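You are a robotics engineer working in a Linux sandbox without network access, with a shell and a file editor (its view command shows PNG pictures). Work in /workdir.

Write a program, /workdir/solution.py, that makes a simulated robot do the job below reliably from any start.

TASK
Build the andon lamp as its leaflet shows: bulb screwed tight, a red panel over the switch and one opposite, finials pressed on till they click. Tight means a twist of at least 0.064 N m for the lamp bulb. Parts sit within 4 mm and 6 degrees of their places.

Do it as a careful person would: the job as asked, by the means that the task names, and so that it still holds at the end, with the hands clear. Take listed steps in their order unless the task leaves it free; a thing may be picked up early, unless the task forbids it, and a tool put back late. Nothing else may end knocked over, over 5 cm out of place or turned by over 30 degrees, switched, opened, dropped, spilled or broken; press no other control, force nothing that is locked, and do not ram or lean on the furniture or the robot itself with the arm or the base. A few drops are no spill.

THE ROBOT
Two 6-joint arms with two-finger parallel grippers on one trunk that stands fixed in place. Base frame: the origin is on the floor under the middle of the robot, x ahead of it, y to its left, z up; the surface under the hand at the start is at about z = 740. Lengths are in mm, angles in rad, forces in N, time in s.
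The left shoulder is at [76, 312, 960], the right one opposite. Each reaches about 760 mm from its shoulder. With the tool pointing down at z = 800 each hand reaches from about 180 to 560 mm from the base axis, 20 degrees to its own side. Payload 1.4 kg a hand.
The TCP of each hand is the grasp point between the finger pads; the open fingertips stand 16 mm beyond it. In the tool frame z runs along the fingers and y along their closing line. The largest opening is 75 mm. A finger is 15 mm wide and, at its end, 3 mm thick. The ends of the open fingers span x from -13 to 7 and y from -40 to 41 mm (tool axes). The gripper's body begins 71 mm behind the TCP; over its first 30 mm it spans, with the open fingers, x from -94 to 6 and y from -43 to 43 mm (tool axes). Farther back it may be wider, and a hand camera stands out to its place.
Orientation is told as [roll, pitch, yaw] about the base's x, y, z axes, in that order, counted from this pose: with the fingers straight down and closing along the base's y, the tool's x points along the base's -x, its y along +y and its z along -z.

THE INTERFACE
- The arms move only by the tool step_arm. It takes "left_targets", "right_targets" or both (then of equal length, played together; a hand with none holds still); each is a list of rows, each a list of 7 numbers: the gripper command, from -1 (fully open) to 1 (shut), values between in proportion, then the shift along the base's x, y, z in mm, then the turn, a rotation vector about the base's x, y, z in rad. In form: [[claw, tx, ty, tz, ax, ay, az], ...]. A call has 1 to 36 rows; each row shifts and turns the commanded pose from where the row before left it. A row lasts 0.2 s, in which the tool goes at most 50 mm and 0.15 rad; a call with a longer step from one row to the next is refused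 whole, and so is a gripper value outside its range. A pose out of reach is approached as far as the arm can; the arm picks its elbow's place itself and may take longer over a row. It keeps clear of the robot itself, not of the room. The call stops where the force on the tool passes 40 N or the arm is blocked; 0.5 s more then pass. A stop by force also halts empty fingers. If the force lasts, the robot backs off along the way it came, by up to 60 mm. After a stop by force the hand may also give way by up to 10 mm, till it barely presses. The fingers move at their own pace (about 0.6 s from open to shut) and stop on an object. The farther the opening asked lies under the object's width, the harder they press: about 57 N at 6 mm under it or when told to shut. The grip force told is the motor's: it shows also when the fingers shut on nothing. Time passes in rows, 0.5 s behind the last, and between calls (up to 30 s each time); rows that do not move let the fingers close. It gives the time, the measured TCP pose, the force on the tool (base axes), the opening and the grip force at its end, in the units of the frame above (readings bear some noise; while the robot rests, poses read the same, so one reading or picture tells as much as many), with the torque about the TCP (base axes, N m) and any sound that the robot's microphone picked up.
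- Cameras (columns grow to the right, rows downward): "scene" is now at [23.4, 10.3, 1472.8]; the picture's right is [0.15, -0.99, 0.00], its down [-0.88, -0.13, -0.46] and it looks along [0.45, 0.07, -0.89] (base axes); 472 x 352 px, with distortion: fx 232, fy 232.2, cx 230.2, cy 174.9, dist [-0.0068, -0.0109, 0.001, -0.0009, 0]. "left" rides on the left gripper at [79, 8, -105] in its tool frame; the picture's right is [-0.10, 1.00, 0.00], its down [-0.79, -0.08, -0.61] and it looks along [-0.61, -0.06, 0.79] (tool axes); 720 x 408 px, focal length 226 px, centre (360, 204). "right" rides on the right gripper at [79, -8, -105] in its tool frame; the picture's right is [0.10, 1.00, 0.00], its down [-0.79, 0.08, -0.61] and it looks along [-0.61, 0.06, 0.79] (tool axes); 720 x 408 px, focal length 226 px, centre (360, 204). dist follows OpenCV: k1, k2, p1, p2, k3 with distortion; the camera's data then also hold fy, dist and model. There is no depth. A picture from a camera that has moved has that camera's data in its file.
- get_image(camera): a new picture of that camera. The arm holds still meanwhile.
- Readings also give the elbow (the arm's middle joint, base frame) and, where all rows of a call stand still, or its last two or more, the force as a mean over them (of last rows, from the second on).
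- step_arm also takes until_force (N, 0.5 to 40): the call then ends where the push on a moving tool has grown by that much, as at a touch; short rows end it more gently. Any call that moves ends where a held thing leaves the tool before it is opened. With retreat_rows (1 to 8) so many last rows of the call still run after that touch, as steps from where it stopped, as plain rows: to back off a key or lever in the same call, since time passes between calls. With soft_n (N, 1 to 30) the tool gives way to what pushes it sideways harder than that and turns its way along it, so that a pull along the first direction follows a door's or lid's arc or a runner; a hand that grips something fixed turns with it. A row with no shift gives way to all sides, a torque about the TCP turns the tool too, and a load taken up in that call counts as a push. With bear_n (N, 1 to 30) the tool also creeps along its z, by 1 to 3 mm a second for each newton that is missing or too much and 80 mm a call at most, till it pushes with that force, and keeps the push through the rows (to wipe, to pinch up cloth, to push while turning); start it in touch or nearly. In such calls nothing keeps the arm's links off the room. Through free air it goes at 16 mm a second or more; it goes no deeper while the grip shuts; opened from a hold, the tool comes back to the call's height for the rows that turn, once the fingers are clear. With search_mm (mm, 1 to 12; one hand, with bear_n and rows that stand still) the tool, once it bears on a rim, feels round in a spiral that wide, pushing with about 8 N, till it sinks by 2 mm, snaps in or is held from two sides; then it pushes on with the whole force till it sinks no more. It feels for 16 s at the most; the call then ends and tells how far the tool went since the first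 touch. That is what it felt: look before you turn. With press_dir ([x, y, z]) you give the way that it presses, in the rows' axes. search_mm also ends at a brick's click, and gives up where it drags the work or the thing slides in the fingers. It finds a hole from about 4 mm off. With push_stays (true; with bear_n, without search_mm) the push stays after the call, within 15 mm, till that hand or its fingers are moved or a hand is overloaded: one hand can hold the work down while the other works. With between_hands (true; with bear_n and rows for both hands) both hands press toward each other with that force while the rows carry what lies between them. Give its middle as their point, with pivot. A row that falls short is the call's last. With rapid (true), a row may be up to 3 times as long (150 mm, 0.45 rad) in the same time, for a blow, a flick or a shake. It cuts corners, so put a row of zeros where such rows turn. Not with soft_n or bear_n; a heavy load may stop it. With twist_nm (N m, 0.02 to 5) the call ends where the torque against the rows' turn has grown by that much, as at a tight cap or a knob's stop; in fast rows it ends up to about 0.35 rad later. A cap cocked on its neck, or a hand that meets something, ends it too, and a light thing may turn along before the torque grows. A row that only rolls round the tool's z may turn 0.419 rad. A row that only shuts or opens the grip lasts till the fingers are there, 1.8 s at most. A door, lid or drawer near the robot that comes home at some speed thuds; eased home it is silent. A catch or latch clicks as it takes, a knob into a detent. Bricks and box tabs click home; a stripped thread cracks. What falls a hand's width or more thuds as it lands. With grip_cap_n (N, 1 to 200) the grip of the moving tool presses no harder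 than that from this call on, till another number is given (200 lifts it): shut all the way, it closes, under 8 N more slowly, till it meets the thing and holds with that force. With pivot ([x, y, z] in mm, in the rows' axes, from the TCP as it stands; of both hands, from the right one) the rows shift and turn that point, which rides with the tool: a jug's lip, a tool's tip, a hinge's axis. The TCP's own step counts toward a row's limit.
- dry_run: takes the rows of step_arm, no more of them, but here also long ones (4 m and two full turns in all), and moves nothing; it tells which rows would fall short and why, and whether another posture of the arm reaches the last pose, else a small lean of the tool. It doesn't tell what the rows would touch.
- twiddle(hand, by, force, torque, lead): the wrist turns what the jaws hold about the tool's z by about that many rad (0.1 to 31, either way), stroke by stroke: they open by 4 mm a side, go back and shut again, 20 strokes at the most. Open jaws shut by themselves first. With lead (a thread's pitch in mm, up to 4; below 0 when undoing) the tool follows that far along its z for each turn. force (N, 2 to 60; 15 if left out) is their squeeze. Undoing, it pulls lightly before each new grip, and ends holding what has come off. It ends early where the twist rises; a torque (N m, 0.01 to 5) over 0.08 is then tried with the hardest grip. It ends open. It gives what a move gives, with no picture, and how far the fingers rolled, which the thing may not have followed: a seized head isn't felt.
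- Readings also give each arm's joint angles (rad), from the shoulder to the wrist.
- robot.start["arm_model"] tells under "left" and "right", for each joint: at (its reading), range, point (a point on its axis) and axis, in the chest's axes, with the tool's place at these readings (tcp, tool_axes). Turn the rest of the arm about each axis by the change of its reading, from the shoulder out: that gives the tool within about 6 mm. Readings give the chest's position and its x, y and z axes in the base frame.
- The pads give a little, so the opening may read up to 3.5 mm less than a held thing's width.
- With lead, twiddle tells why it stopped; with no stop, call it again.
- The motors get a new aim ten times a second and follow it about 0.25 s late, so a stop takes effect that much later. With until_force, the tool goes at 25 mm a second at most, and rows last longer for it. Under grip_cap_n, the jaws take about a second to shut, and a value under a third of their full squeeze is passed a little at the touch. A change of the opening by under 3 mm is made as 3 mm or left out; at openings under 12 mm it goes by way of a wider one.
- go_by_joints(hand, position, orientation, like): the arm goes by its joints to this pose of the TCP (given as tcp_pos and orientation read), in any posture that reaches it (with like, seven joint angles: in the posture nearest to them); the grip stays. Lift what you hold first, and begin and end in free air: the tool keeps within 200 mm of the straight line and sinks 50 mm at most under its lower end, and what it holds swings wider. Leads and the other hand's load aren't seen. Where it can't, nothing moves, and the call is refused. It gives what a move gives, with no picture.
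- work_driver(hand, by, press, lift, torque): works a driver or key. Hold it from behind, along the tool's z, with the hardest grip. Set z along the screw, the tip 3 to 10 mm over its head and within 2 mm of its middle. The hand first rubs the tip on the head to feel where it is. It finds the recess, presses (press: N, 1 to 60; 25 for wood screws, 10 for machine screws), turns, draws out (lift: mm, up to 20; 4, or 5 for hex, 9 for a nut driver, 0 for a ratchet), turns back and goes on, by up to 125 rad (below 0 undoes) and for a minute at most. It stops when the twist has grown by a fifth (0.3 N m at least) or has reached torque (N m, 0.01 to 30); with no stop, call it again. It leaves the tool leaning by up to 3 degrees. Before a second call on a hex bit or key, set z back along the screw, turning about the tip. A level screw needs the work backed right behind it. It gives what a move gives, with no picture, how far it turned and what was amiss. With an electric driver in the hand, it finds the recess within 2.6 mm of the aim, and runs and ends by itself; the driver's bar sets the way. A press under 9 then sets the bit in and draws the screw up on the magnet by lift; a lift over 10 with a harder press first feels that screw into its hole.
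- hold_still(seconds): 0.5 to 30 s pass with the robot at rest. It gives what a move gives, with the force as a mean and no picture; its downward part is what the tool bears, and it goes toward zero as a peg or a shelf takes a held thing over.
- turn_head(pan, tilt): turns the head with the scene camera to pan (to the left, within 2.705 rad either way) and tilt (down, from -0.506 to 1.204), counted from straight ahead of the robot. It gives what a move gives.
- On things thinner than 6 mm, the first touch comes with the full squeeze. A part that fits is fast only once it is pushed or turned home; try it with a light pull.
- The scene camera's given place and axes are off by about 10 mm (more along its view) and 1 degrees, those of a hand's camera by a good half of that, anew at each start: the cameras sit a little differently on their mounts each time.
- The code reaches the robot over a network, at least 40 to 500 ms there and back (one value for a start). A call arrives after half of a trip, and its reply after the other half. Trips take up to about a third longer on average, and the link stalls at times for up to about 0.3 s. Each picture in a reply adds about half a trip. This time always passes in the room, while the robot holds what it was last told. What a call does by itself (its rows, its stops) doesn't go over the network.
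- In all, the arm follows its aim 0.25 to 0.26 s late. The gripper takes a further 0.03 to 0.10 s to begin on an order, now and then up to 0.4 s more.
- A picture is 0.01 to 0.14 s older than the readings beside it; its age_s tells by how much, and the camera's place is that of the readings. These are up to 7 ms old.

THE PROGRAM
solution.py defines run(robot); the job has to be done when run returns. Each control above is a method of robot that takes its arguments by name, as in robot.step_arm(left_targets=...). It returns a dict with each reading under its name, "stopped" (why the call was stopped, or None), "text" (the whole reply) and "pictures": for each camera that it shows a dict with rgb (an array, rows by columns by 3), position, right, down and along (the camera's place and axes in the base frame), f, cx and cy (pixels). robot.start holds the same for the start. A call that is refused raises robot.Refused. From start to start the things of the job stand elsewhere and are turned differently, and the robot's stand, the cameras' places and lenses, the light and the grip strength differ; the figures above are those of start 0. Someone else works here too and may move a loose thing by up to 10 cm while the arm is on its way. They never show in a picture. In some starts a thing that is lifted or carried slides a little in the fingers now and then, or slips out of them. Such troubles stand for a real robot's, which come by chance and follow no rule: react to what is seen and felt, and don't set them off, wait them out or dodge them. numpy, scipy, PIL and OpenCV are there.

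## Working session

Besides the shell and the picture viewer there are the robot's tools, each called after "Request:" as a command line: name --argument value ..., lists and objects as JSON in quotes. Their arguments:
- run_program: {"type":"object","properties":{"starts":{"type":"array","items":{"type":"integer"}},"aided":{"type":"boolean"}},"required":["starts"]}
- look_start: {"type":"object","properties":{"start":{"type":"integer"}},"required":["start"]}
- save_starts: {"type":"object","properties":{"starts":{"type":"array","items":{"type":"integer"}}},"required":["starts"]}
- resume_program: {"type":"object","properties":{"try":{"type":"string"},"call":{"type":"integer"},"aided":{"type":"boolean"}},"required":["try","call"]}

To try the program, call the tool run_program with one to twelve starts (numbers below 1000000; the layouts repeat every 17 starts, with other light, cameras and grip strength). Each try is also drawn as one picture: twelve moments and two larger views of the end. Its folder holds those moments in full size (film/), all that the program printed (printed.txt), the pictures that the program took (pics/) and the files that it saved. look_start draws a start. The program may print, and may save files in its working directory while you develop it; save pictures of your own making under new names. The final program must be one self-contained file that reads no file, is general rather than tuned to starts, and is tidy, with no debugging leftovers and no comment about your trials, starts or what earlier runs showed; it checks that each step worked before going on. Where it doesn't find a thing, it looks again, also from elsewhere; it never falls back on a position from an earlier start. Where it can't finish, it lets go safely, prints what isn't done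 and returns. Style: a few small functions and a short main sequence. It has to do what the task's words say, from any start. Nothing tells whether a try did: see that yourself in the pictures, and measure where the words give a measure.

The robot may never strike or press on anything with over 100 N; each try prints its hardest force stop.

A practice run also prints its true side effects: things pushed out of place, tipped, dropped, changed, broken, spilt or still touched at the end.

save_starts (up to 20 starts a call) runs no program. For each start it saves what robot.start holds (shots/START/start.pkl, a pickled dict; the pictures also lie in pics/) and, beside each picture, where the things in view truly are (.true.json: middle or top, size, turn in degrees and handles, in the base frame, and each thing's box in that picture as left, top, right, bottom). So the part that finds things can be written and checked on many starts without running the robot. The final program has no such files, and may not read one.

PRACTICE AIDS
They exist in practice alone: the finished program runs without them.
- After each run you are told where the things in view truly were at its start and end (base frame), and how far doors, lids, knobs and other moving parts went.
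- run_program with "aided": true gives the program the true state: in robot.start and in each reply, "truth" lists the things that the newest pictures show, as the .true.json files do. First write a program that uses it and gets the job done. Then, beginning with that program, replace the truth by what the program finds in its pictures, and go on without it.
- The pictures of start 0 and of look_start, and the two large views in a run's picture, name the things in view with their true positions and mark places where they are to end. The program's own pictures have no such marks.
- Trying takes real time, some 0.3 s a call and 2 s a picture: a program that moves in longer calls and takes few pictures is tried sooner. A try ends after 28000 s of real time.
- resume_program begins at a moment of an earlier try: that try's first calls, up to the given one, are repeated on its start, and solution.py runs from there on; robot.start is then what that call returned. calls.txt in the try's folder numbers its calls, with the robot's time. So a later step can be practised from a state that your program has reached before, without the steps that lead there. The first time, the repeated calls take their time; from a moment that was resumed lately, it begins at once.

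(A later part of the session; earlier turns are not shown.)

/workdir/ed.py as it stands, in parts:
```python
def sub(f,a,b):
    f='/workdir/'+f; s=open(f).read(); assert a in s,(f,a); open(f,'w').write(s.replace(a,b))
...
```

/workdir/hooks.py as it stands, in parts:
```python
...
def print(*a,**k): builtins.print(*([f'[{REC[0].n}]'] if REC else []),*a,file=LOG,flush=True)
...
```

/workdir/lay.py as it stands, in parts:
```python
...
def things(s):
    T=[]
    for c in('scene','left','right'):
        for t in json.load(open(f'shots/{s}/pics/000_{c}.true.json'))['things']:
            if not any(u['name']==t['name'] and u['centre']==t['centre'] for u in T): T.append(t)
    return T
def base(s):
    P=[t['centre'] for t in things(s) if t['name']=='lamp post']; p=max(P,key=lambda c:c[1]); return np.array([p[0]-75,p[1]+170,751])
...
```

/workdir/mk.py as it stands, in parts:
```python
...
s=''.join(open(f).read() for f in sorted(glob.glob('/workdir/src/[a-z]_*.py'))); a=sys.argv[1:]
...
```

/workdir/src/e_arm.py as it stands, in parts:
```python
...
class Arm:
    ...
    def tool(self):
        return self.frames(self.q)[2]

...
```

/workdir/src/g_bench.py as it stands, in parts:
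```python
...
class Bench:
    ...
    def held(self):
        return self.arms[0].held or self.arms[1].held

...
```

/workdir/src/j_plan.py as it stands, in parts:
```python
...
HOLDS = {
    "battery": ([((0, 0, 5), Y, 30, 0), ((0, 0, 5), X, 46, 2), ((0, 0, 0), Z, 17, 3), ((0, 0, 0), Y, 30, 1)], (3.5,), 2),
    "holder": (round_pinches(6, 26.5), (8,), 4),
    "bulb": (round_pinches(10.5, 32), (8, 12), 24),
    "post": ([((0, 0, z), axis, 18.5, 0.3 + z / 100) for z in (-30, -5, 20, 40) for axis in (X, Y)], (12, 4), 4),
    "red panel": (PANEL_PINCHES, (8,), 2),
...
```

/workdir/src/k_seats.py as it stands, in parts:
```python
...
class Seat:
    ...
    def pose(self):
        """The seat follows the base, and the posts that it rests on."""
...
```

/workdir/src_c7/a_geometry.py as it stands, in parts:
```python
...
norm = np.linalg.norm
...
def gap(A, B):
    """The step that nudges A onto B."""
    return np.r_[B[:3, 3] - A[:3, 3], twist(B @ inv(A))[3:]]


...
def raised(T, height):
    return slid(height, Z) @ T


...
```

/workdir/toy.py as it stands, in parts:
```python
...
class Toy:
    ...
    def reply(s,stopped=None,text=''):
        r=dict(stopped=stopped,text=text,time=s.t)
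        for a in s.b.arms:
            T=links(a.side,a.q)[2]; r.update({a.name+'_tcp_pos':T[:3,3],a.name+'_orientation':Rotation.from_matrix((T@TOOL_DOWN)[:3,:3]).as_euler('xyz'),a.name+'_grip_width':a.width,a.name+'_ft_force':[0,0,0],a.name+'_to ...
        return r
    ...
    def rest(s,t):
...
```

```bash
cd /workdir && cat hooks.py mk.py toy.py rec.py ed.py lg.sh ins.sh; cat t26.py
```

```text
import sys,os,time; sys.path.insert(0,'/workdir')
import rec
np.set_printoptions(precision=1,suppress=True,linewidth=200)
def said(reply):
    return ' | '.join(l for l in reply['text'].split('\n') if not l.startswith(('time','left','right','chest','head pan','truth')))[:260]
def checkpoint(bench,steps):
    bench.left=len(steps)
    if not steps or len(steps)>21: return
    what=f"{steps[0][3].kind} {steps[0][3].local[:2, 3]}" if len(steps)<20 else steps[0][0]
    n=bench.robot.n; print(f'== {what} call {n} t={max(a.reply["time"] for a in bench.arms):.0f} cpu={time.process_time():.0f}',flush=True)
    for v in [a.lens for a in bench.arms]+[bench.overview]: v.blurred={}
    rec.dump((bench,bench.seats),f'state{n}.pkl',globals())
    if len(steps)<=STOP: raise SystemExit
STOP=-1
def keep(bench,part,views,found):
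    import copy
    b=copy.copy(bench); b.overview=None; b.arms=[]; b.seats=[]; V=[copy.copy(v) for v in views]
    for v in V: v.blurred={}; v.tint=None; v.rgb=cv2.imencode('.png',v.rgb)[1]
    rec.dump((b,part,V,found,found and true(part.kind,found.pose[:3,3])),f'exam{bench.robot.n}.pkl',globals())
def report(bench):
    print('== end',f't={max(a.reply["time"] for a in bench.arms):.0f} cpu={time.process_time():.0f}',sum(bool(s.part) for s in bench.seats))
    builtins.print('filled',sum(bool(s.part and s.fast) for s in bench.seats),'of 19')
def resume(bench):
    import glob
    now=bench.robot.start['time']
    if now<1: return bench
    C=[]
    for f in glob.glob(f'/workdir/runs/*_start{START}/state*.pkl'):
        d,n=f[:-4].split('/state')
        if os.path.exists(d+'/calls.txt') and d!=os.getcwd():
            t=[float(l.split()[1]) for l in open(d+'/calls.txt') if l.split()[0]==n]
            if t: C.append((round(abs(t[0]-now),0),-int(d.split('/')[-1][:3]),f,int(n)))
    _,_,f,n=min(C); bench.robot.n=n; print('resumed',f,min(C)[0])
    b,old=rec.restore(f,globals(),bench.robot); b.seats=lamp_seats(b.base)
    for k,v in bench.__dict__.items(): b.__dict__.setdefault(k,v)
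    for a,new in zip(b.arms,bench.arms):
        for k,v in new.__dict__.items(): a.__dict__.setdefault(k,v)
    for t in b.things:
        for k,v in bench.base.__dict__.items(): t.__dict__.setdefault(k,v)
    for s,o in zip(b.seats,old): s.part,s.fast=o.part,getattr(o,"fast",s.fast)
    return b
import builtins,traceback
LOG=open('log.txt','w')
def print(*a,**k): builtins.print(*([f'[{REC[0].n}]'] if REC else []),*a,file=LOG,flush=True)
REC=[]
def mm(g): return g*[1,1,1,1e3,1e3,1e3]
START=int(os.getcwd().split('start')[-1]) if 'start' in os.getcwd() else 0
NAMES={'battery pack':'battery','bulb holder':'holder','lamp bulb':'bulb','brass finial':'finial','plain rail':'plain rail','lipped rail':'lipped rail','lamp post':'post','red lamp panel':'red panel','cream lamp panel':'cream panel'}
def true(kind,p):
    """true place less p, yaw, tilt"""
    r=REC[0]
    if not r.truth: return ''
    if not hasattr(true,'base'):
        import lay; d=os.getcwd(); os.chdir('/workdir'); true.base=lay.base(START%17); os.chdir(d)
    c=[(np.array(t['centre'])-true.base-p,t['yaw'],t['tilt']) for t in r.truth if NAMES.get(t['name'])==kind]
    return min(c,key=lambda c:norm(c[0])) if c else ''
"""mk.py -> final file; mk.py - -> with debugging; mk.py RUNDIR CALL -> for resume_program; mk.py exp.py"""
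import glob,sys
s=''.join(open(f).read() for f in sorted(glob.glob('/workdir/src/[a-z]_*.py'))); a=sys.argv[1:]
if a:
    s+='\n'+open('/workdir/hooks.py').read()+(open(a[0]).read() if a[0].endswith('.py') else '')
    s+='''
_run=run
def run(robot):
    open('prog.py','w').write(open('/workdir/solution.py').read())
    REC.append(rec.Rec(robot))
    try: _run(REC[0])
    except SystemExit: pass
    except Exception: print(traceback.format_exc()); builtins.print('CRASH')
'''
else: s=''.join(l for l in s.splitlines(True) if '#dbg' not in l)
open('/workdir/solution.py','w').write(s); compile(s,'solution.py','exec'); print(s.count('\n'),'lines')
"""offline kinematic stand-in: python toy.py START [drop=N] [move=N]"""
import runpy,os,sys,types,pickle,json,time
os.chdir('/workdir'); import t16,lay; from dev import *
def render(cam,f,c,size,bodies):
    W,H=size; Zb=np.full((H,W),1e4,np.float32); im=np.zeros((H,W,3),np.float32)+COLOURS['room']; cols=np.array(list(COLOURS.values()),np.float32); up=inv(cam)[:3,2]
    light=unit(up+.35*inv(cam)[:3,0]+.2*inv(cam)[:3,1])
    for sh,T in bodies:
        T=inv(cam)@T
        for pl,co,m in zip(sh.planes_at(T).astype(np.float32),apply(T,sh.corners),sh.material):
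            if (co[:,2]<1).all(): continue
            uv=c+f*co[:,:2]/np.maximum(co[:,2:],1); lo,hi=(uv.min(0),uv.max(0)+2) if (co[:,2]>1).all() else (np.zeros(2),np.array(size))
            x0,y0=np.clip(lo,0,size).astype(int); x1,y1=np.clip(hi,0,size).astype(int)
            if x1<=x0 or y1<=y0: continue
            pl=np.unique(pl,axis=0); u=((np.arange(x0,x1)-c[0])/f).astype(np.float32)[None,None]; v=((np.arange(y0,y1)-c[1])/f).astype(np.float32)[None,:,None]
            sl=pl[:,0,None,None]*u+pl[:,1,None,None]*v+pl[:,2,None,None]+np.float32(1e-9); r=-pl[:,3,None,None]/sl; e=np.where(sl<0,r,-1e9); near=e.max(0)
            hit=(near<np.where(sl>0,r,1e9).min(0))&(near>1)&(near<Zb[y0:y1,x0:x1])
            if hit.any(): Zb[y0:y1,x0:x1][hit]=near[hit]; im[y0:y1,x0:x1][hit]=cols[m]*np.exp(.35*(pl[e[:,hit].argmax(0),:3]@light-1))[:,None]
    return (cv2.GaussianBlur(im,(0,0),.7)+np.random.normal(0,1.5,im.shape)).clip(0,255).astype(np.uint8)
class Toy:
    class Refused(Exception): pass
    def __init__(s,n,opt):
        s.b=t16.fake(n); s.st=pickle.load(open(f'shots/{n}/start.pkl','rb')); s.t=0; s.opt=opt; s.rng=np.random.default_rng(n); s.picks=0; s.turned=0
        while sum(t.kind=='finial' for t in s.b.things)<4:
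            p=np.r_[s.rng.uniform(-190,60),s.rng.uniform(-200,90),9.1]
            if s.b.obstacles().gaps(p[None])[0]>40: s.b.things.append(Thing('finial',pose(p)))
        for a in s.b.arms: a.read(s.st); a.errors[ZERO][3:]=s.rng.normal(0,.03,3); a.cmd=links(a.side,a.q)[2]
        s.seats=lamp_seats(s.b.base); s.start={**s.reply(),'pictures':{c:s.pic(c) for c in('left','right','scene')}}
    def reply(s,stopped=None,text=''):
        r=dict(stopped=stopped,text=text,time=s.t)
        for a in s.b.arms:
            T=links(a.side,a.q)[2]; r.update({a.name+'_tcp_pos':T[:3,3],a.name+'_orientation':Rotation.from_matrix((T@TOOL_DOWN)[:3,:3]).as_euler('xyz'),a.name+'_grip_width':a.width,a.name+'_ft_force':[0,0,0],a.name+'_torque':[0,0,0],a.name+'_gripper_force':0})
        return r
    def pic(s,c):
        bodies=s.b.bodies()+[x for a in s.b.arms for x in s.b.arm_bodies(a) if x[0] is not BRACKET or a.name!=c]+[(a.held.shape,a.tool@a.held.pose) for a in s.b.arms if a.held]; p=dict(s.st['pictures'][c]); p.pop('dist',0); a=s.b.arms[c=='right']
        if c=='scene': told=View(p).told; cam=a.stand@told
        else: cam=a.tool@a.mount; told=links(a.side,a.q)[2]@a.mount; p.update(right=told[:3,0],down=told[:3,1],along=told[:3,2],position=told[:3,3])
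        p['rgb']=render(cam,p['f'],np.array([p['cx'],p['cy']])-.5,p['rgb'].shape[1::-1],bodies); return p
    def get_image(s,camera): return {**s.reply(),'pictures':{camera:s.pic(camera)}}
    def turn_head(s,**k): return s.reply()
    def twiddle(s,**k): return s.reply(text='the twist rose')
    def rest(s,t):
        for seat in s.seats:
            for G in alike(t.kind,seat.local) if seat.kind==t.kind else []:
                g=gap(G,t.pose)
                if norm(g[:2])<3 and norm(g[3:])<.15 and g[2]<seat.entry: t.pose=G; print('   TOY seated',t.kind,g[:3]); return
        R=max(LOOKS[t.kind][1],key=lambda R:abs(R[2,:3]@t.pose[2,:3])) if t.kind not in('bulb','post') else None
        if t.kind in('bulb','post') or t.kind=='finial' and t.pose[2,2]<.8: T=pose(turn=np.arctan2(t.pose[1,2],t.pose[0,2])*Z)@ON_END
        else:
            k=abs(t.pose[2,:3]).argmax(); d=t.pose[:3,k]*np.sign(t.pose[2,k]); T=pose(turn=unit(np.cross(d,Z))*np.arccos(d[2].clip(-1,1)))@t.pose
        h=t.pose[2,3]; T[:3,3]=t.pose[:3,3]; t.pose=raised(T,ground(T[:3,3])-apply(T,t.shape.points)[:,2].min()); print('   TOY put down',t.kind,t.pose[:3,3],'fell %.0f'%(h-t.pose[2,3]))
    def step_arm(s,**k):
        a=s.b.arms['right_targets' in k]; rows=k[a.name+'_targets']; s.t+=.2*len(rows)+.9; assert 0<len(rows)<=36; worst=9
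        for r in rows:
            assert norm(r[1:4])<=50 and norm(r[4:])<=.15,r
            a.cmd=nudged(a.cmd,np.array(r[1:])); a.q=joint_angles(a.side,a.cmd); w=OPEN*(1-r[0])/2
            if reach_left(a.q)<-.07: print('   TOY out of reach',a.q)
            if a.held and w>a.width+1: t=a.held; t.pose=a.tool@t.pose; a.held=None; s.rest(t)
            if not a.held:
                if w<1<a.width:
                    for t in s.b.things:
                        if t.kind in HOLDS and norm((t.pose-a.tool)[:3,3])<120:
                            x,y,z=apply(inv(a.tool)@t.pose,skin(t.shape,3)).T; m=(abs(x)<7)&(z<16)&(z>-5)&(abs(y)<a.width/2)
                            if m.sum()>3: a.held=t; t.pose=pose(-Y*(y[m].max()+y[m].min())/2)@inv(a.tool)@t.pose; w=np.ptp(y[m])-1; s.picks+=1; s.since=0; break
                a.width=w
            if not a.held: worst=min(worst,arm_clearance(a,a.q[None],s.b.obstacles(),a.width+2)[0]) if len(rows)<8 or r is rows[-1] else worst
        if worst<-2.5: print('   TOY hand overlaps by %.1f'%worst)
        if a.held:
            s.since+=1
            if s.picks==s.opt.get('drop') and s.since==3: t=a.held; t.pose=pose([-120,-60*a.side,50])@pose(turn=[0,0,1]); a.held=None; a.width=0; s.rest(t); return s.reply('the thing left the tool')
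            if a.held.kind=='finial' and abs((a.tool@a.held.pose)[2,3]-s.seats[-1].local[2,3])<2: return s.reply(text='click')
        return s.reply()
if __name__=='__main__':
    n=int(sys.argv[1]); r=Toy(n,{a.split('=')[0]:int(a.split('=')[1]) for a in sys.argv[2:]}); d=f'/tmp/toy{n}'; os.makedirs(d,exist_ok=True); os.chdir(d)
    G=runpy.run_path('/workdir/solution.py'); G['STIFFNESS'][:]*=1e6; G['run'](r)
    print('TOY END',sum(any(t.kind==s.kind and norm((t.pose-s.local)[:3,3])<1 for t in r.b.things) for s in r.seats),'of 19','t=%.0f'%r.t)
import pickle,glob,copy,time,traceback,numpy as np,cv2
def strip(r):
    r=dict(r)
    if r.get('pictures'): r['pictures']={c:{**p,'rgb':cv2.imencode('.png',p['rgb'],[cv2.IMWRITE_PNG_COMPRESSION,1])[1]} for c,p in r['pictures'].items()}
    return r
def unstrip(r):
    r=dict(r)
    if r.get('pictures'): r['pictures']={c:{**p,'rgb':cv2.imdecode(p['rgb'],1)} for c,p in r['pictures'].items()}
    return r
class Rec:
    def __init__(s,robot):
        s.r=robot; s.start=robot.start; s.Refused=robot.Refused; s.f=open('calls.pkl','wb'); s.n=0; s.put('start',{},robot.start); s.truth=robot.start.get('truth')
    def put(s,name,k,r): pickle.dump((name,k,strip(r)),s.f); s.f.flush()
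    def __getattr__(s,name):
        def call(**k):
            r=getattr(s.r,name)(**k); s.n+=1; s.put(name,k,r); s.truth=r.get('truth',s.truth); return r
        return call
def calls(run,start='*'):
    f=open(glob.glob(f'/workdir/runs/{int(run):03d}_start{start}/calls.pkl')[0],'rb'); L=[]
    try:
        while 1: L.append(pickle.load(f))
    except (EOFError,pickle.UnpicklingError): return L
class End(BaseException): pass
class Replay:
    class Refused(Exception): pass
    def __init__(s,run,upto=1e9): s.L=calls(run); s.start=unstrip(s.L[0][2]); s.n=0; s.upto=upto; s.truth=s.start.get('truth')
    def __getattr__(s,name):
        def call(**k):
            if s.n>=s.upto or s.n+1>=len(s.L): raise End()
            s.n+=1; nm,kk,r=s.L[s.n]; assert nm==name,(s.n,nm,name); s.truth=r.get('truth',s.truth); return unstrip(r)
        return call
def dump(obj,path,G):
    names={id(v):k for k,v in G.items() if isinstance(v,type) and v.__module__==G['Arm'].__module__ or isinstance(v,G['Shape'])}; names.update({id(v):'S:'+k for k,v in G['SHAPES'].items()})
    class P(pickle.Pickler):
        def persistent_id(s,o): return "ROBOT" if isinstance(o,(Rec,Replay)) else names.get(id(o))
    with open(path,'wb') as f: P(f).dump((obj,G['RANDOM'].bit_generator.state))
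def restore(path,G,robot):
    class U(pickle.Unpickler):
        def persistent_load(s,n): return robot if n=='ROBOT' else G['SHAPES'][n[2:]] if n[:2]=='S:' else G[n]
    obj,G['RANDOM'].bit_generator.state=U(open(path,'rb')).load(); return obj
def sub(f,a,b):
    f='/workdir/'+f; s=open(f).read(); assert a in s,(f,a); open(f,'w').write(s.replace(a,b))
def between(f,a,b,new):
    f='/workdir/'+f; s=open(f).read(); i=s.index(a); j=s.index(b,i) if b else len(s); open(f,'w').write(s[:i]+new+s[j:])
# lg.sh RUN START [from-call to-call] [grep pattern]
awk -v a=${3:-0} -v b=${4:-99999} '{n=substr($1,2)+0; if (substr($1,1,1)!="[" || n>=a && n<=b) print}' /workdir/runs/$(printf %03d $1)_start$2/log.txt | grep -v " found " | grep -E "${5:-.}" | sed 's/  */ /g; s/array//g; s/\[ /[/g; s/\. / /g; s/\.\]/]/g; s/ \]/]/g' | cut -c1-${W:-220}
# ins.sh RUN FROM-regex TO-regex starts...
r=$1; a=$2; b=$3; shift 3
for s in "$@"; do awk -v a="== ($a)" -v b="== ($b)" '$0~a{p=1} $0~b{p=0} p' runs/$(printf %03d $r)_start$s/log.txt | python -c "
import sys,re
o=''
def f(t,idx): v=[float(x) for x in t.split()]; return ','.join('%.0f'%v[i] if i>1 else '%.1f'%v[i] for i in idx)
for l in sys.stdin:
    if '==' in l: o+='\n$s '+l.split()[2][:4]+','.join(re.findall(r'-?\d+(?=\.[ \]])',l))+':'
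    m=re.search(r'move.*(left|right).*None \[(.*?)\]',l)
    if m: o+=' '+m[1][0]+'t'+m[2].split()[1][:-1]
    m=re.search(r'near \[(.*?)\] \[(.*?)\]',l)
    if m: o+=' n'+f(m[1],[0,1])+(' l%+.0f%+.0f'%tuple(float(x) for x in m[2].split()[:2])).replace(' l+0+0','').replace('-0','').replace('+0','')
    m=re.search(r' in \[(.*?)\] \[(.*?)\]',l)
    if m: o+=' IN '+f(m[1],range(3))
    m=re.search(r' down \[(.*?)\]',l)
    if m: o+=' d'+f(m[1],[2])
    m=re.search(r' press (\d+) \[(.*?)\](.*)',l)
    if m and (int(m[1]) in (4,14) or 'snap' in m[3]): o+=' p'+m[1]+':'+f(m[2],[2])+'!'*('snap' in m[3])
    if 'setback' in l and 'grasp' not in l: o+=' FAIL'+('' if 'go in' in l else '('+l.split('setback:')[1].strip()[-40:]+')')
print(o.strip())
"; done
"""planner-only run of the whole job, with the real flow"""
import builtins,t16
from t16 import *
G=fake.__globals__['Bench'].__init__.__globals__
def tl(T,h): return round(np.degrees(np.arccos(-(T@h['tool'])[2,2].clip(-1,1))))
def carry(b,m,seat=None):
    global o
    if m.cost==np.inf: o+=' --'; raise Setback('none')
    p=m.part; sk=m.hold['width']>m.hold['narrow']
    if m.cost>7 or m.rest is not None: o+=f" {p.kind[:3]}{'>%d'%m.rest if m.rest is not None else ':'}{m.arm.name[0]}{m.cost:.0f}({tl(p.pose,m.hold)},{tl(m.goal,m.hold)}{' sk'*int(sk)})"
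    if m.rest is not None: p.pose=m.ends; p.rest=m.rest
    else: p.pose=seat.pose; p.seated=True; p.rest=None; seat.part=p
def slide_base(b,goal):
    global o
    m=best_move(b,b.base,first_holds(b,b.base),goal[None],0); o+=f' base{goal[0,3]:.0f}:{m.cost:.0f}'; b.base.pose=goal
G.update(carry=carry,slide_base=slide_base,print=lambda *a:0)
for s in map(int,sys.argv[1:]):
    b=fake(s); b.robot.Refused=KeyError; o=''; t0=time.time()
    try: persist(make_room,b,tries=9)
    except DeadEnd: o+=' ROOM!'
    o+=' |'
    for seat in b.seats:
        if any(t.kind==seat.kind and not t.seated for t in b.things):
            try: persist(fill,b,seat,tries=4)
            except DeadEnd: o+=f' {seat.kind.upper()}!'; b.things.remove([t for t in b.things if t.kind==seat.kind and not t.seated][0])
    print(s,lay.base(s)[:2],'%.0fs'%(time.time()-t0),o,flush=True)
```

```bash
cd /workdir && cat t16.py dev.py && python - <<'E'
from ed import *
sub('toy.py',"            if a.held.kind=='finial' and abs((a.tool@a.held.pose)[2,3]-s.seats[-1].local[2,3])<2: return s.reply(text='click')\n        return s.reply()",
"""            if a.held.kind=='finial' and getattr(a.held,'sat',0) and s.since==4: return {**s.reply(),'heard':'snap'}
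        return s.reply()""")
sub('toy.py',"        for r in rows:\n","""        if 'twist_nm' in k:
            s.turned+=abs(sum(r[6] for r in rows))
            if s.turned>19:
                for t in s.b.things:
                    if t.kind=='bulb': t.down=1
                return s.reply('the torque grew')
        for r in rows:
""")
sub('toy.py',"t.pose=G; print('   TOY seated',t.kind,g[:3]); return","t.pose=raised(G,-7*(t.kind=='bulb')*min(s.turned/19,1)); t.sat=1; print('   TOY seated',t.kind,g[:3]); return")
sub('toy.py',"g=gap(G,t.pose)\n","G=s.b.base.pose@G; g=gap(G,t.pose)\n")
sub('toy.py',"    def rest(s,t):\n","    def rest(s,t):\n        if t.kind=='base': return\n")
sub('toy.py',"if norm(g[:2])<3 and norm(g[3:])<.15 and","if norm(g[:2])<3 and norm(g[3:])<.2 and")
sub('toy.py',"norm((t.pose-s.local)[:3,3])<1","norm((t.pose-r.b.base.pose@s.local)[:3,3])<8")
E
python mk.py - && (export OMP_NUM_THREADS=1; (timeout 570 python toy.py 3 > /tmp/toy3.txt 2>&1 &) ; timeout 570 python toy.py 8 drop=2 > /tmp/toy8.txt 2>&1; tail -n 30 /tmp/toy3.txt /tmp/toy8.txt /tmp/toy3/log.txt /tmp/toy8/log.txt | cut -c1-220)
```

```text
from dat import *
def fake(s):
    st=pickle.load(open(f'shots/{s}/start.pkl','rb')); b=Bench(types.SimpleNamespace(start=st)); v=View(st['pictures']['scene']); O=pose(-lay.base(s))
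    for a in b.arms: a.stand=O; a.q=a.aim=PARKED
    if not b.find_board(v): v.pose=O@v.told
    for a in b.arms: a.stand=O; a.errors[9]=float(os.environ.get('J4',0))
    b.find_leaflet(v)
    for t in [t for t in lay.things(s) if 'finial' not in t['name']]+pickle.load(open('/workdir/finials.pkl','rb'))[s]:
        k=NAMES[t['name']]
        if k=='post' or 'panel' in k: continue
        T=pose(np.array(t['centre'])-lay.base(s),np.radians(t['yaw'])*Z)
        if t['tilt']>60: T=T@pose(turn=np.radians(t['tilt'])*(X if 'rail' in k else Y))
        elif t['tilt']>25: T=T@pose(turn=-np.radians(t['tilt'])*X*np.sign(np.sin(np.radians(t['yaw'])))*-1)
        else: T=raised(T,max(0,-Obstacles([(SHAPES[k],np.eye(4)) for k in ("table","board")]).clearance(SHAPES[k],T[None],4)[0]))
        b.things.append(Thing(k,T)); b.things[-1].rest=0
    return b
if __name__=='__main__':
  for s in map(int,sys.argv[1:]):
    b=fake(s); o=''; t0=time.time()
    for seat in lamp_seats(b.base)[:-3]:
        parts=[t for t in b.things if t.kind==seat.kind and not t.seated]
        opts=[first_holds(b,p) for p in parts[:2]]
        pl,p=min([(seat.best_move(b,p,op),p) for p,op in zip(parts,opts)],key=lambda a:a[0].cost)
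        if np.isfinite(pl.cost):
            g=pl.hold['tool']; tl=lambda T:round(np.degrees(np.arccos(-(T@g)[2,2].clip(-1,1))))
            if pl.cost>8 or len(sys.argv)<3: o+=f' {p.kind[:3]}:{pl.arm.name[0]}{pl.cost:.0f}({tl(p.pose)},{tl(pl.goal)})'
        else: o+=f" {p.kind[:3].upper()}:--{''.join(a.name[0] for op in opts for a,_ in op)}"
        p.pose=seat.local; p.seated=True; seat.part=p
    print(s,lay.base(s)[:2],'%.0fs'%(time.time()-t0),o,flush=True)
import glob,json,pickle,time,sys,os
for _f in sorted(glob.glob('/workdir/src/[a-y]_*.py')): exec(compile(open(_f).read(),_f,'exec'))
from lv import load,sheet,zoom
np.set_printoptions(precision=2,suppress=True,linewidth=200)
def overlay(view,bodies,others=(),s=2,box_=None,gamma=.8,flip=True,spacing=4):
    im=cv2.resize((255*(view.rgb/255.)**gamma).astype(np.uint8),None,fx=s,fy=s,interpolation=cv2.INTER_CUBIC)
    o=Outline(view,list(bodies),list(others),spacing)
    if len(o):
        uv=o.pixels([T for _,T in bodies]); off,tr=o.measure(uv,2.)
        for p,f,t,w in zip(uv,off,tr,o.weight):
            c=(0,255,255) if (abs(f)<.8 and t>.3) else (255,0,255)
            q=(p+.5)*s-.5
            cv2.circle(im,(int(q[0]*16),int(q[1]*16)),int((16 if w>.5 else 8)*max(1,s/3)),c,-1,cv2.LINE_AA,4)
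    if flip and view.size[0]>700: im=np.ascontiguousarray(im[::-1,::-1])
    if box_ is not None: im=im[int(box_[1]*s):int(box_[3]*s),int(box_[0]*s):int(box_[2]*s)]
    return im
def truth_pose(t): return pose(t['centre'],[0,0,np.radians(t['yaw'])])
2395 lines
==> /tmp/toy3.txt <==
   TOY seated red panel [0. 0. 0.]
   TOY seated red panel [-0.  -0.2  0.1]
   TOY seated cream panel [ 0.1 -0.1 -0.1]
   TOY seated cream panel [ 0.  0. -0.]
   TOY seated plain rail [ 0.2 -0.  -2.1]
   TOY seated plain rail [-0.1 -0.  -1.9]
   TOY seated lipped rail [ 0.  -0.  -1.9]
   TOY seated lipped rail [-0.   0.1 -2. ]
   TOY seated finial [ 0.1 -0.  -2.9]
   TOY seated post [ 0.1 -0.  -0. ]
   TOY seated post [ 0.1  0.  -0. ]
   TOY seated post [-0.1 -0.1  0. ]
   TOY seated post [-0. -0. -0.]
   TOY seated post [0. 0. 0.]
   TOY seated post [ 0. -0.  0.]
   TOY seated post [-0. -0. -0.]
   TOY seated post [-0.  0.  0.]
   TOY seated post [-0.1  0.   0. ]
   TOY seated post [-0. -0. -0.]
   TOY seated post [-0.  -0.1  0. ]
   TOY seated post [-0.1  0.  -0. ]
   TOY seated post [0. 0. 0.]
   TOY seated post [ 0.1  0.  -0. ]
   TOY seated post [-0. -0. -0.]
   TOY seated post [-0.1  0.   0. ]
   TOY seated post [0.1 0.1 0. ]
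   TOY seated post [0.  0.1 0. ]
   TOY seated post [-0.  0.  0.]
filled 15 of 19
TOY END 16 of 19 t=1697

==> /tmp/toy8.txt <==

==> /tmp/toy3/log.txt <==
[610]   at grasp [-0.  0. -0.  0. -0.  0.] [0 0 0] 
[611]   shut 5.938500839909532 15.6 0 [-0.  0. -0.  0. -0.  0.] [0 0 0]
[614]   setback: the fingers missed the finial
[616]   examined finial [ 10.  55. 192.] [(np.float64(0.65), 153)] (array([ 10.,  55., 192.]), None, 0, 0, np.float64(0.76), np.float64(0.45), '')
[618]   examined finial [ 10.  55. 192.] [(np.float64(0.65), 153), (np.float64(0.56), 163)] (array([ 10.,  55., 192.]), None, 0, 1, np.float64(0.8), np.float64(0.48), '')
[621]   seen 0.71 0.74 111 [-0.1  0.2  0.1 -0.5  0.3  0.1]
[622]   at grasp [-0. -0. -0. -0.  0. -0.] [0 0 0] 
[623]   shut 5.987295749082316 15.6 0 [-0. -0. -0. -0.  0. -0.] [0 0 0]
[626]   setback: the fingers missed the finial
[628]   examined finial [ 10.  55. 193.] [(np.float64(0.66), 179)] (array([ 10.,  55., 192.]), None, 0, 1, np.float64(0.73), np.float64(0.44), '')
[630]   examined finial [ 10.  55. 192.] [(np.float64(0.66), 179), (np.float64(0.41), 171)] (array([ 10.,  55., 193.]), None, 0, 1, np.float64(0.75), np.float64(0.45), '')
[633]   seen 0.67 0.57 114 [ 0.  -0.1 -0.  -1.1  2.   0.3]
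[634]   at grasp [-0.  0. -0. -0. -0. -0.] [0 0 0] 
[635]   shut 5.9310818668159415 15.6 0 [-0.  0. -0. -0. -0. -0.] [0 0 0]
[638]   setback: the fingers missed the finial
[640]   examined finial [ 10.  55. 193.] [(np.float64(0.63), 149)] (array([ 10.,  55., 193.]), None, 0, 0, np.float64(0.75), np.float64(0.45), '')
[642]   examined finial [ 10.  55. 193.] [(np.float64(0.63), 149), (np.float64(0.66), 178)] (array([ 10.,  55., 193.]), None, 0, 0, np.float64(0.76), np.float64(0.45), '')
[644]   seen 0.61 0.72 127 [ 0.1  0.  -0.  -1.5 -0.2  0. ]
[645]   at grasp [-0.  0. -0.  0. -0.  0.] [0 0 0] 
[646]   shut 5.805327242329587 15.6 0 [-0.  0. -0.  0. -0.  0.] [0 0 0]
[649]   setback: the fingers missed the finial
[651]   examined finial [ 10.  55. 193.] [(np.float64(0.55), 166)] (array([ 10.,  55., 192.]), None, 0, 0, np.float64(0.69), np.float64(0.41), '')
[653]   examined finial [ 10.  55. 192.] [(np.float64(0.55), 166), (np.float64(0.57), 177)] (array([ 10.,  55., 193.]), None, 0, 0, np.float64(0.74), np.float64(0.44), '')
[655]   seen 0.65 0.75 137 [ 0.2  0.1 -0.   1.6 -0.8  0.4]
[656]   at grasp [-0.  0. -0.  0. -0.  0.] [0 0 0] 
[657]   shut 6.011341380463555 15.6 0 [-0.  0. -0.  0. -0.  0.] [0 0 0]
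[660]   setback: the fingers missed the finial
[660] Could not press on a finial: the fingers missed the finial.
[660] Not done: press on a finial, press on a finial, press on a finial, press on a finial
[662] == end t=1697 cpu=529 16

==> /tmp/toy8/log.txt <==
[585]   seen 0.64 0.7 114 [ 0.2  0.1  0.  -0.5 -1.2  0. ]
[586]   at grasp [-0.  0. -0.  0.  0.  0.] [0 0 0] 
[587]   shut 6.01042896892678 15.6 0 [-0.  0. -0.  0.  0.  0.] [0 0 0]
[590]   setback: the fingers missed the finial
[592]   examined finial [ 10.  55. 192.] [(np.float64(0.51), 148)] (array([ 10.,  55., 192.]), None, 0, 0, np.float64(0.77), np.float64(0.46), '')
[594]   examined finial [ 10.  55. 192.] [(np.float64(0.51), 148), (np.float64(0.6), 168)] (array([ 10.,  55., 192.]), None, 0, 0, np.float64(0.78), np.float64(0.47), '')
[596]   seen 0.7 0.77 149 [-0.  -0.2  0.2  0.4  0.1 -0. ]
[597]   at grasp [-0.  0. -0.  0.  0. -0.] [0 0 0] 
[598]   shut 5.919407054675429 15.6 0 [-0.  0. -0.  0.  0. -0.] [0 0 0]
[601]   setback: the fingers missed the finial
[603]   examined finial [ 10.  55. 193.] [(np.float64(0.64), 150)] (array([ 10.,  55., 192.]), None, 0, 0, np.float64(0.75), np.float64(0.45), '')
[605]   examined finial [ 10.  55. 192.] [(np.float64(0.64), 151), (np.float64(0.45), 147)] (array([ 10.,  55., 193.]), None, 0, 0, np.float64(0.78), np.float64(0.47), '')
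[607]   seen 0.67 0.78 135 [ 0.1 -0.1  0.   0.8 -0.9  0.1]
[608]   at grasp [-0.  0. -0.  0.  0. -0.] [0 0 0] 
[609]   shut 6.074711475457336 15.6 0 [-0.  0. -0.  0.  0. -0.] [0 0 0]
[612]   setback: the fingers missed the finial
[614]   examined finial [ 10.  55. 193.] [(np.float64(0.59), 161)] (array([ 10.,  55., 192.]), None, 0, 1, np.float64(0.75), np.float64(0.45), '')
[616]   examined finial [ 10.  55. 192.] [(np.float64(0.59), 161), (np.float64(0.58), 165)] (array([ 10.,  55., 193.]), None, 0, 0, np.float64(0.74), np.float64(0.44), '')
[618]   seen 0.7 0.69 110 [ 0.  -0.2 -0.   0.4  0.9  0. ]
[619]   at grasp [-0.  0. -0.  0.  0. -0.] [0 0 0] 
[620]   shut 5.927130738294766 15.6 0 [-0.  0. -0.  0.  0. -0.] [0 0 0]
[623]   setback: the fingers missed the finial
[625]   examined finial [ 10.  55. 192.] [(np.float64(0.59), 162)] (array([ 10.,  55., 192.]), None, 0, 0, np.float64(0.73), np.float64(0.44), '')
[627]   examined finial [ 10.  55. 192.] [(np.float64(0.59), 162), (np.float64(0.47), 186)] (array([ 10.,  55., 192.]), None, 0, 0, np.float64(0.75), np.float64(0.45), '')
[629]   seen 0.64 0.74 130 [ 0.  -0.1 -0.  -1.   0.5  0.2]
[630]   at grasp [-0.  0. -0.  0. -0.  0.] [0 0 0] 
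[631]   shut 5.919991125909836 15.6 0 [-0.  0. -0.  0. -0.  0.] [0 0 0]
[634]   setback: the fingers missed the finial
[636]   examined finial [ 10.  55. 192.] [(np.float64(0.61), 158)] (array([ 10.,  55., 192.]), None, 0, 0, np.float64(0.7), np.float64(0.42), '')
[638]   examined finial [ 10.  55. 192.] [(np.float64(0.61), 158), (np.float64(0.61), 187)] (array([ 10.,  55., 193.]), None, 0, 0, np.float64(0.68), np.float64(0.41), '')
```

```bash
cd /workdir && python - <<'E'
from ed import *
sub('toy.py',"                    for t in s.b.things:\n                        if t.kind in HOLDS","                    for t in s.b.things[::-1]:\n                        if t.kind in HOLDS")
E
cp -r src src_c8; python mk.py -
```

```text
2395 lines
```

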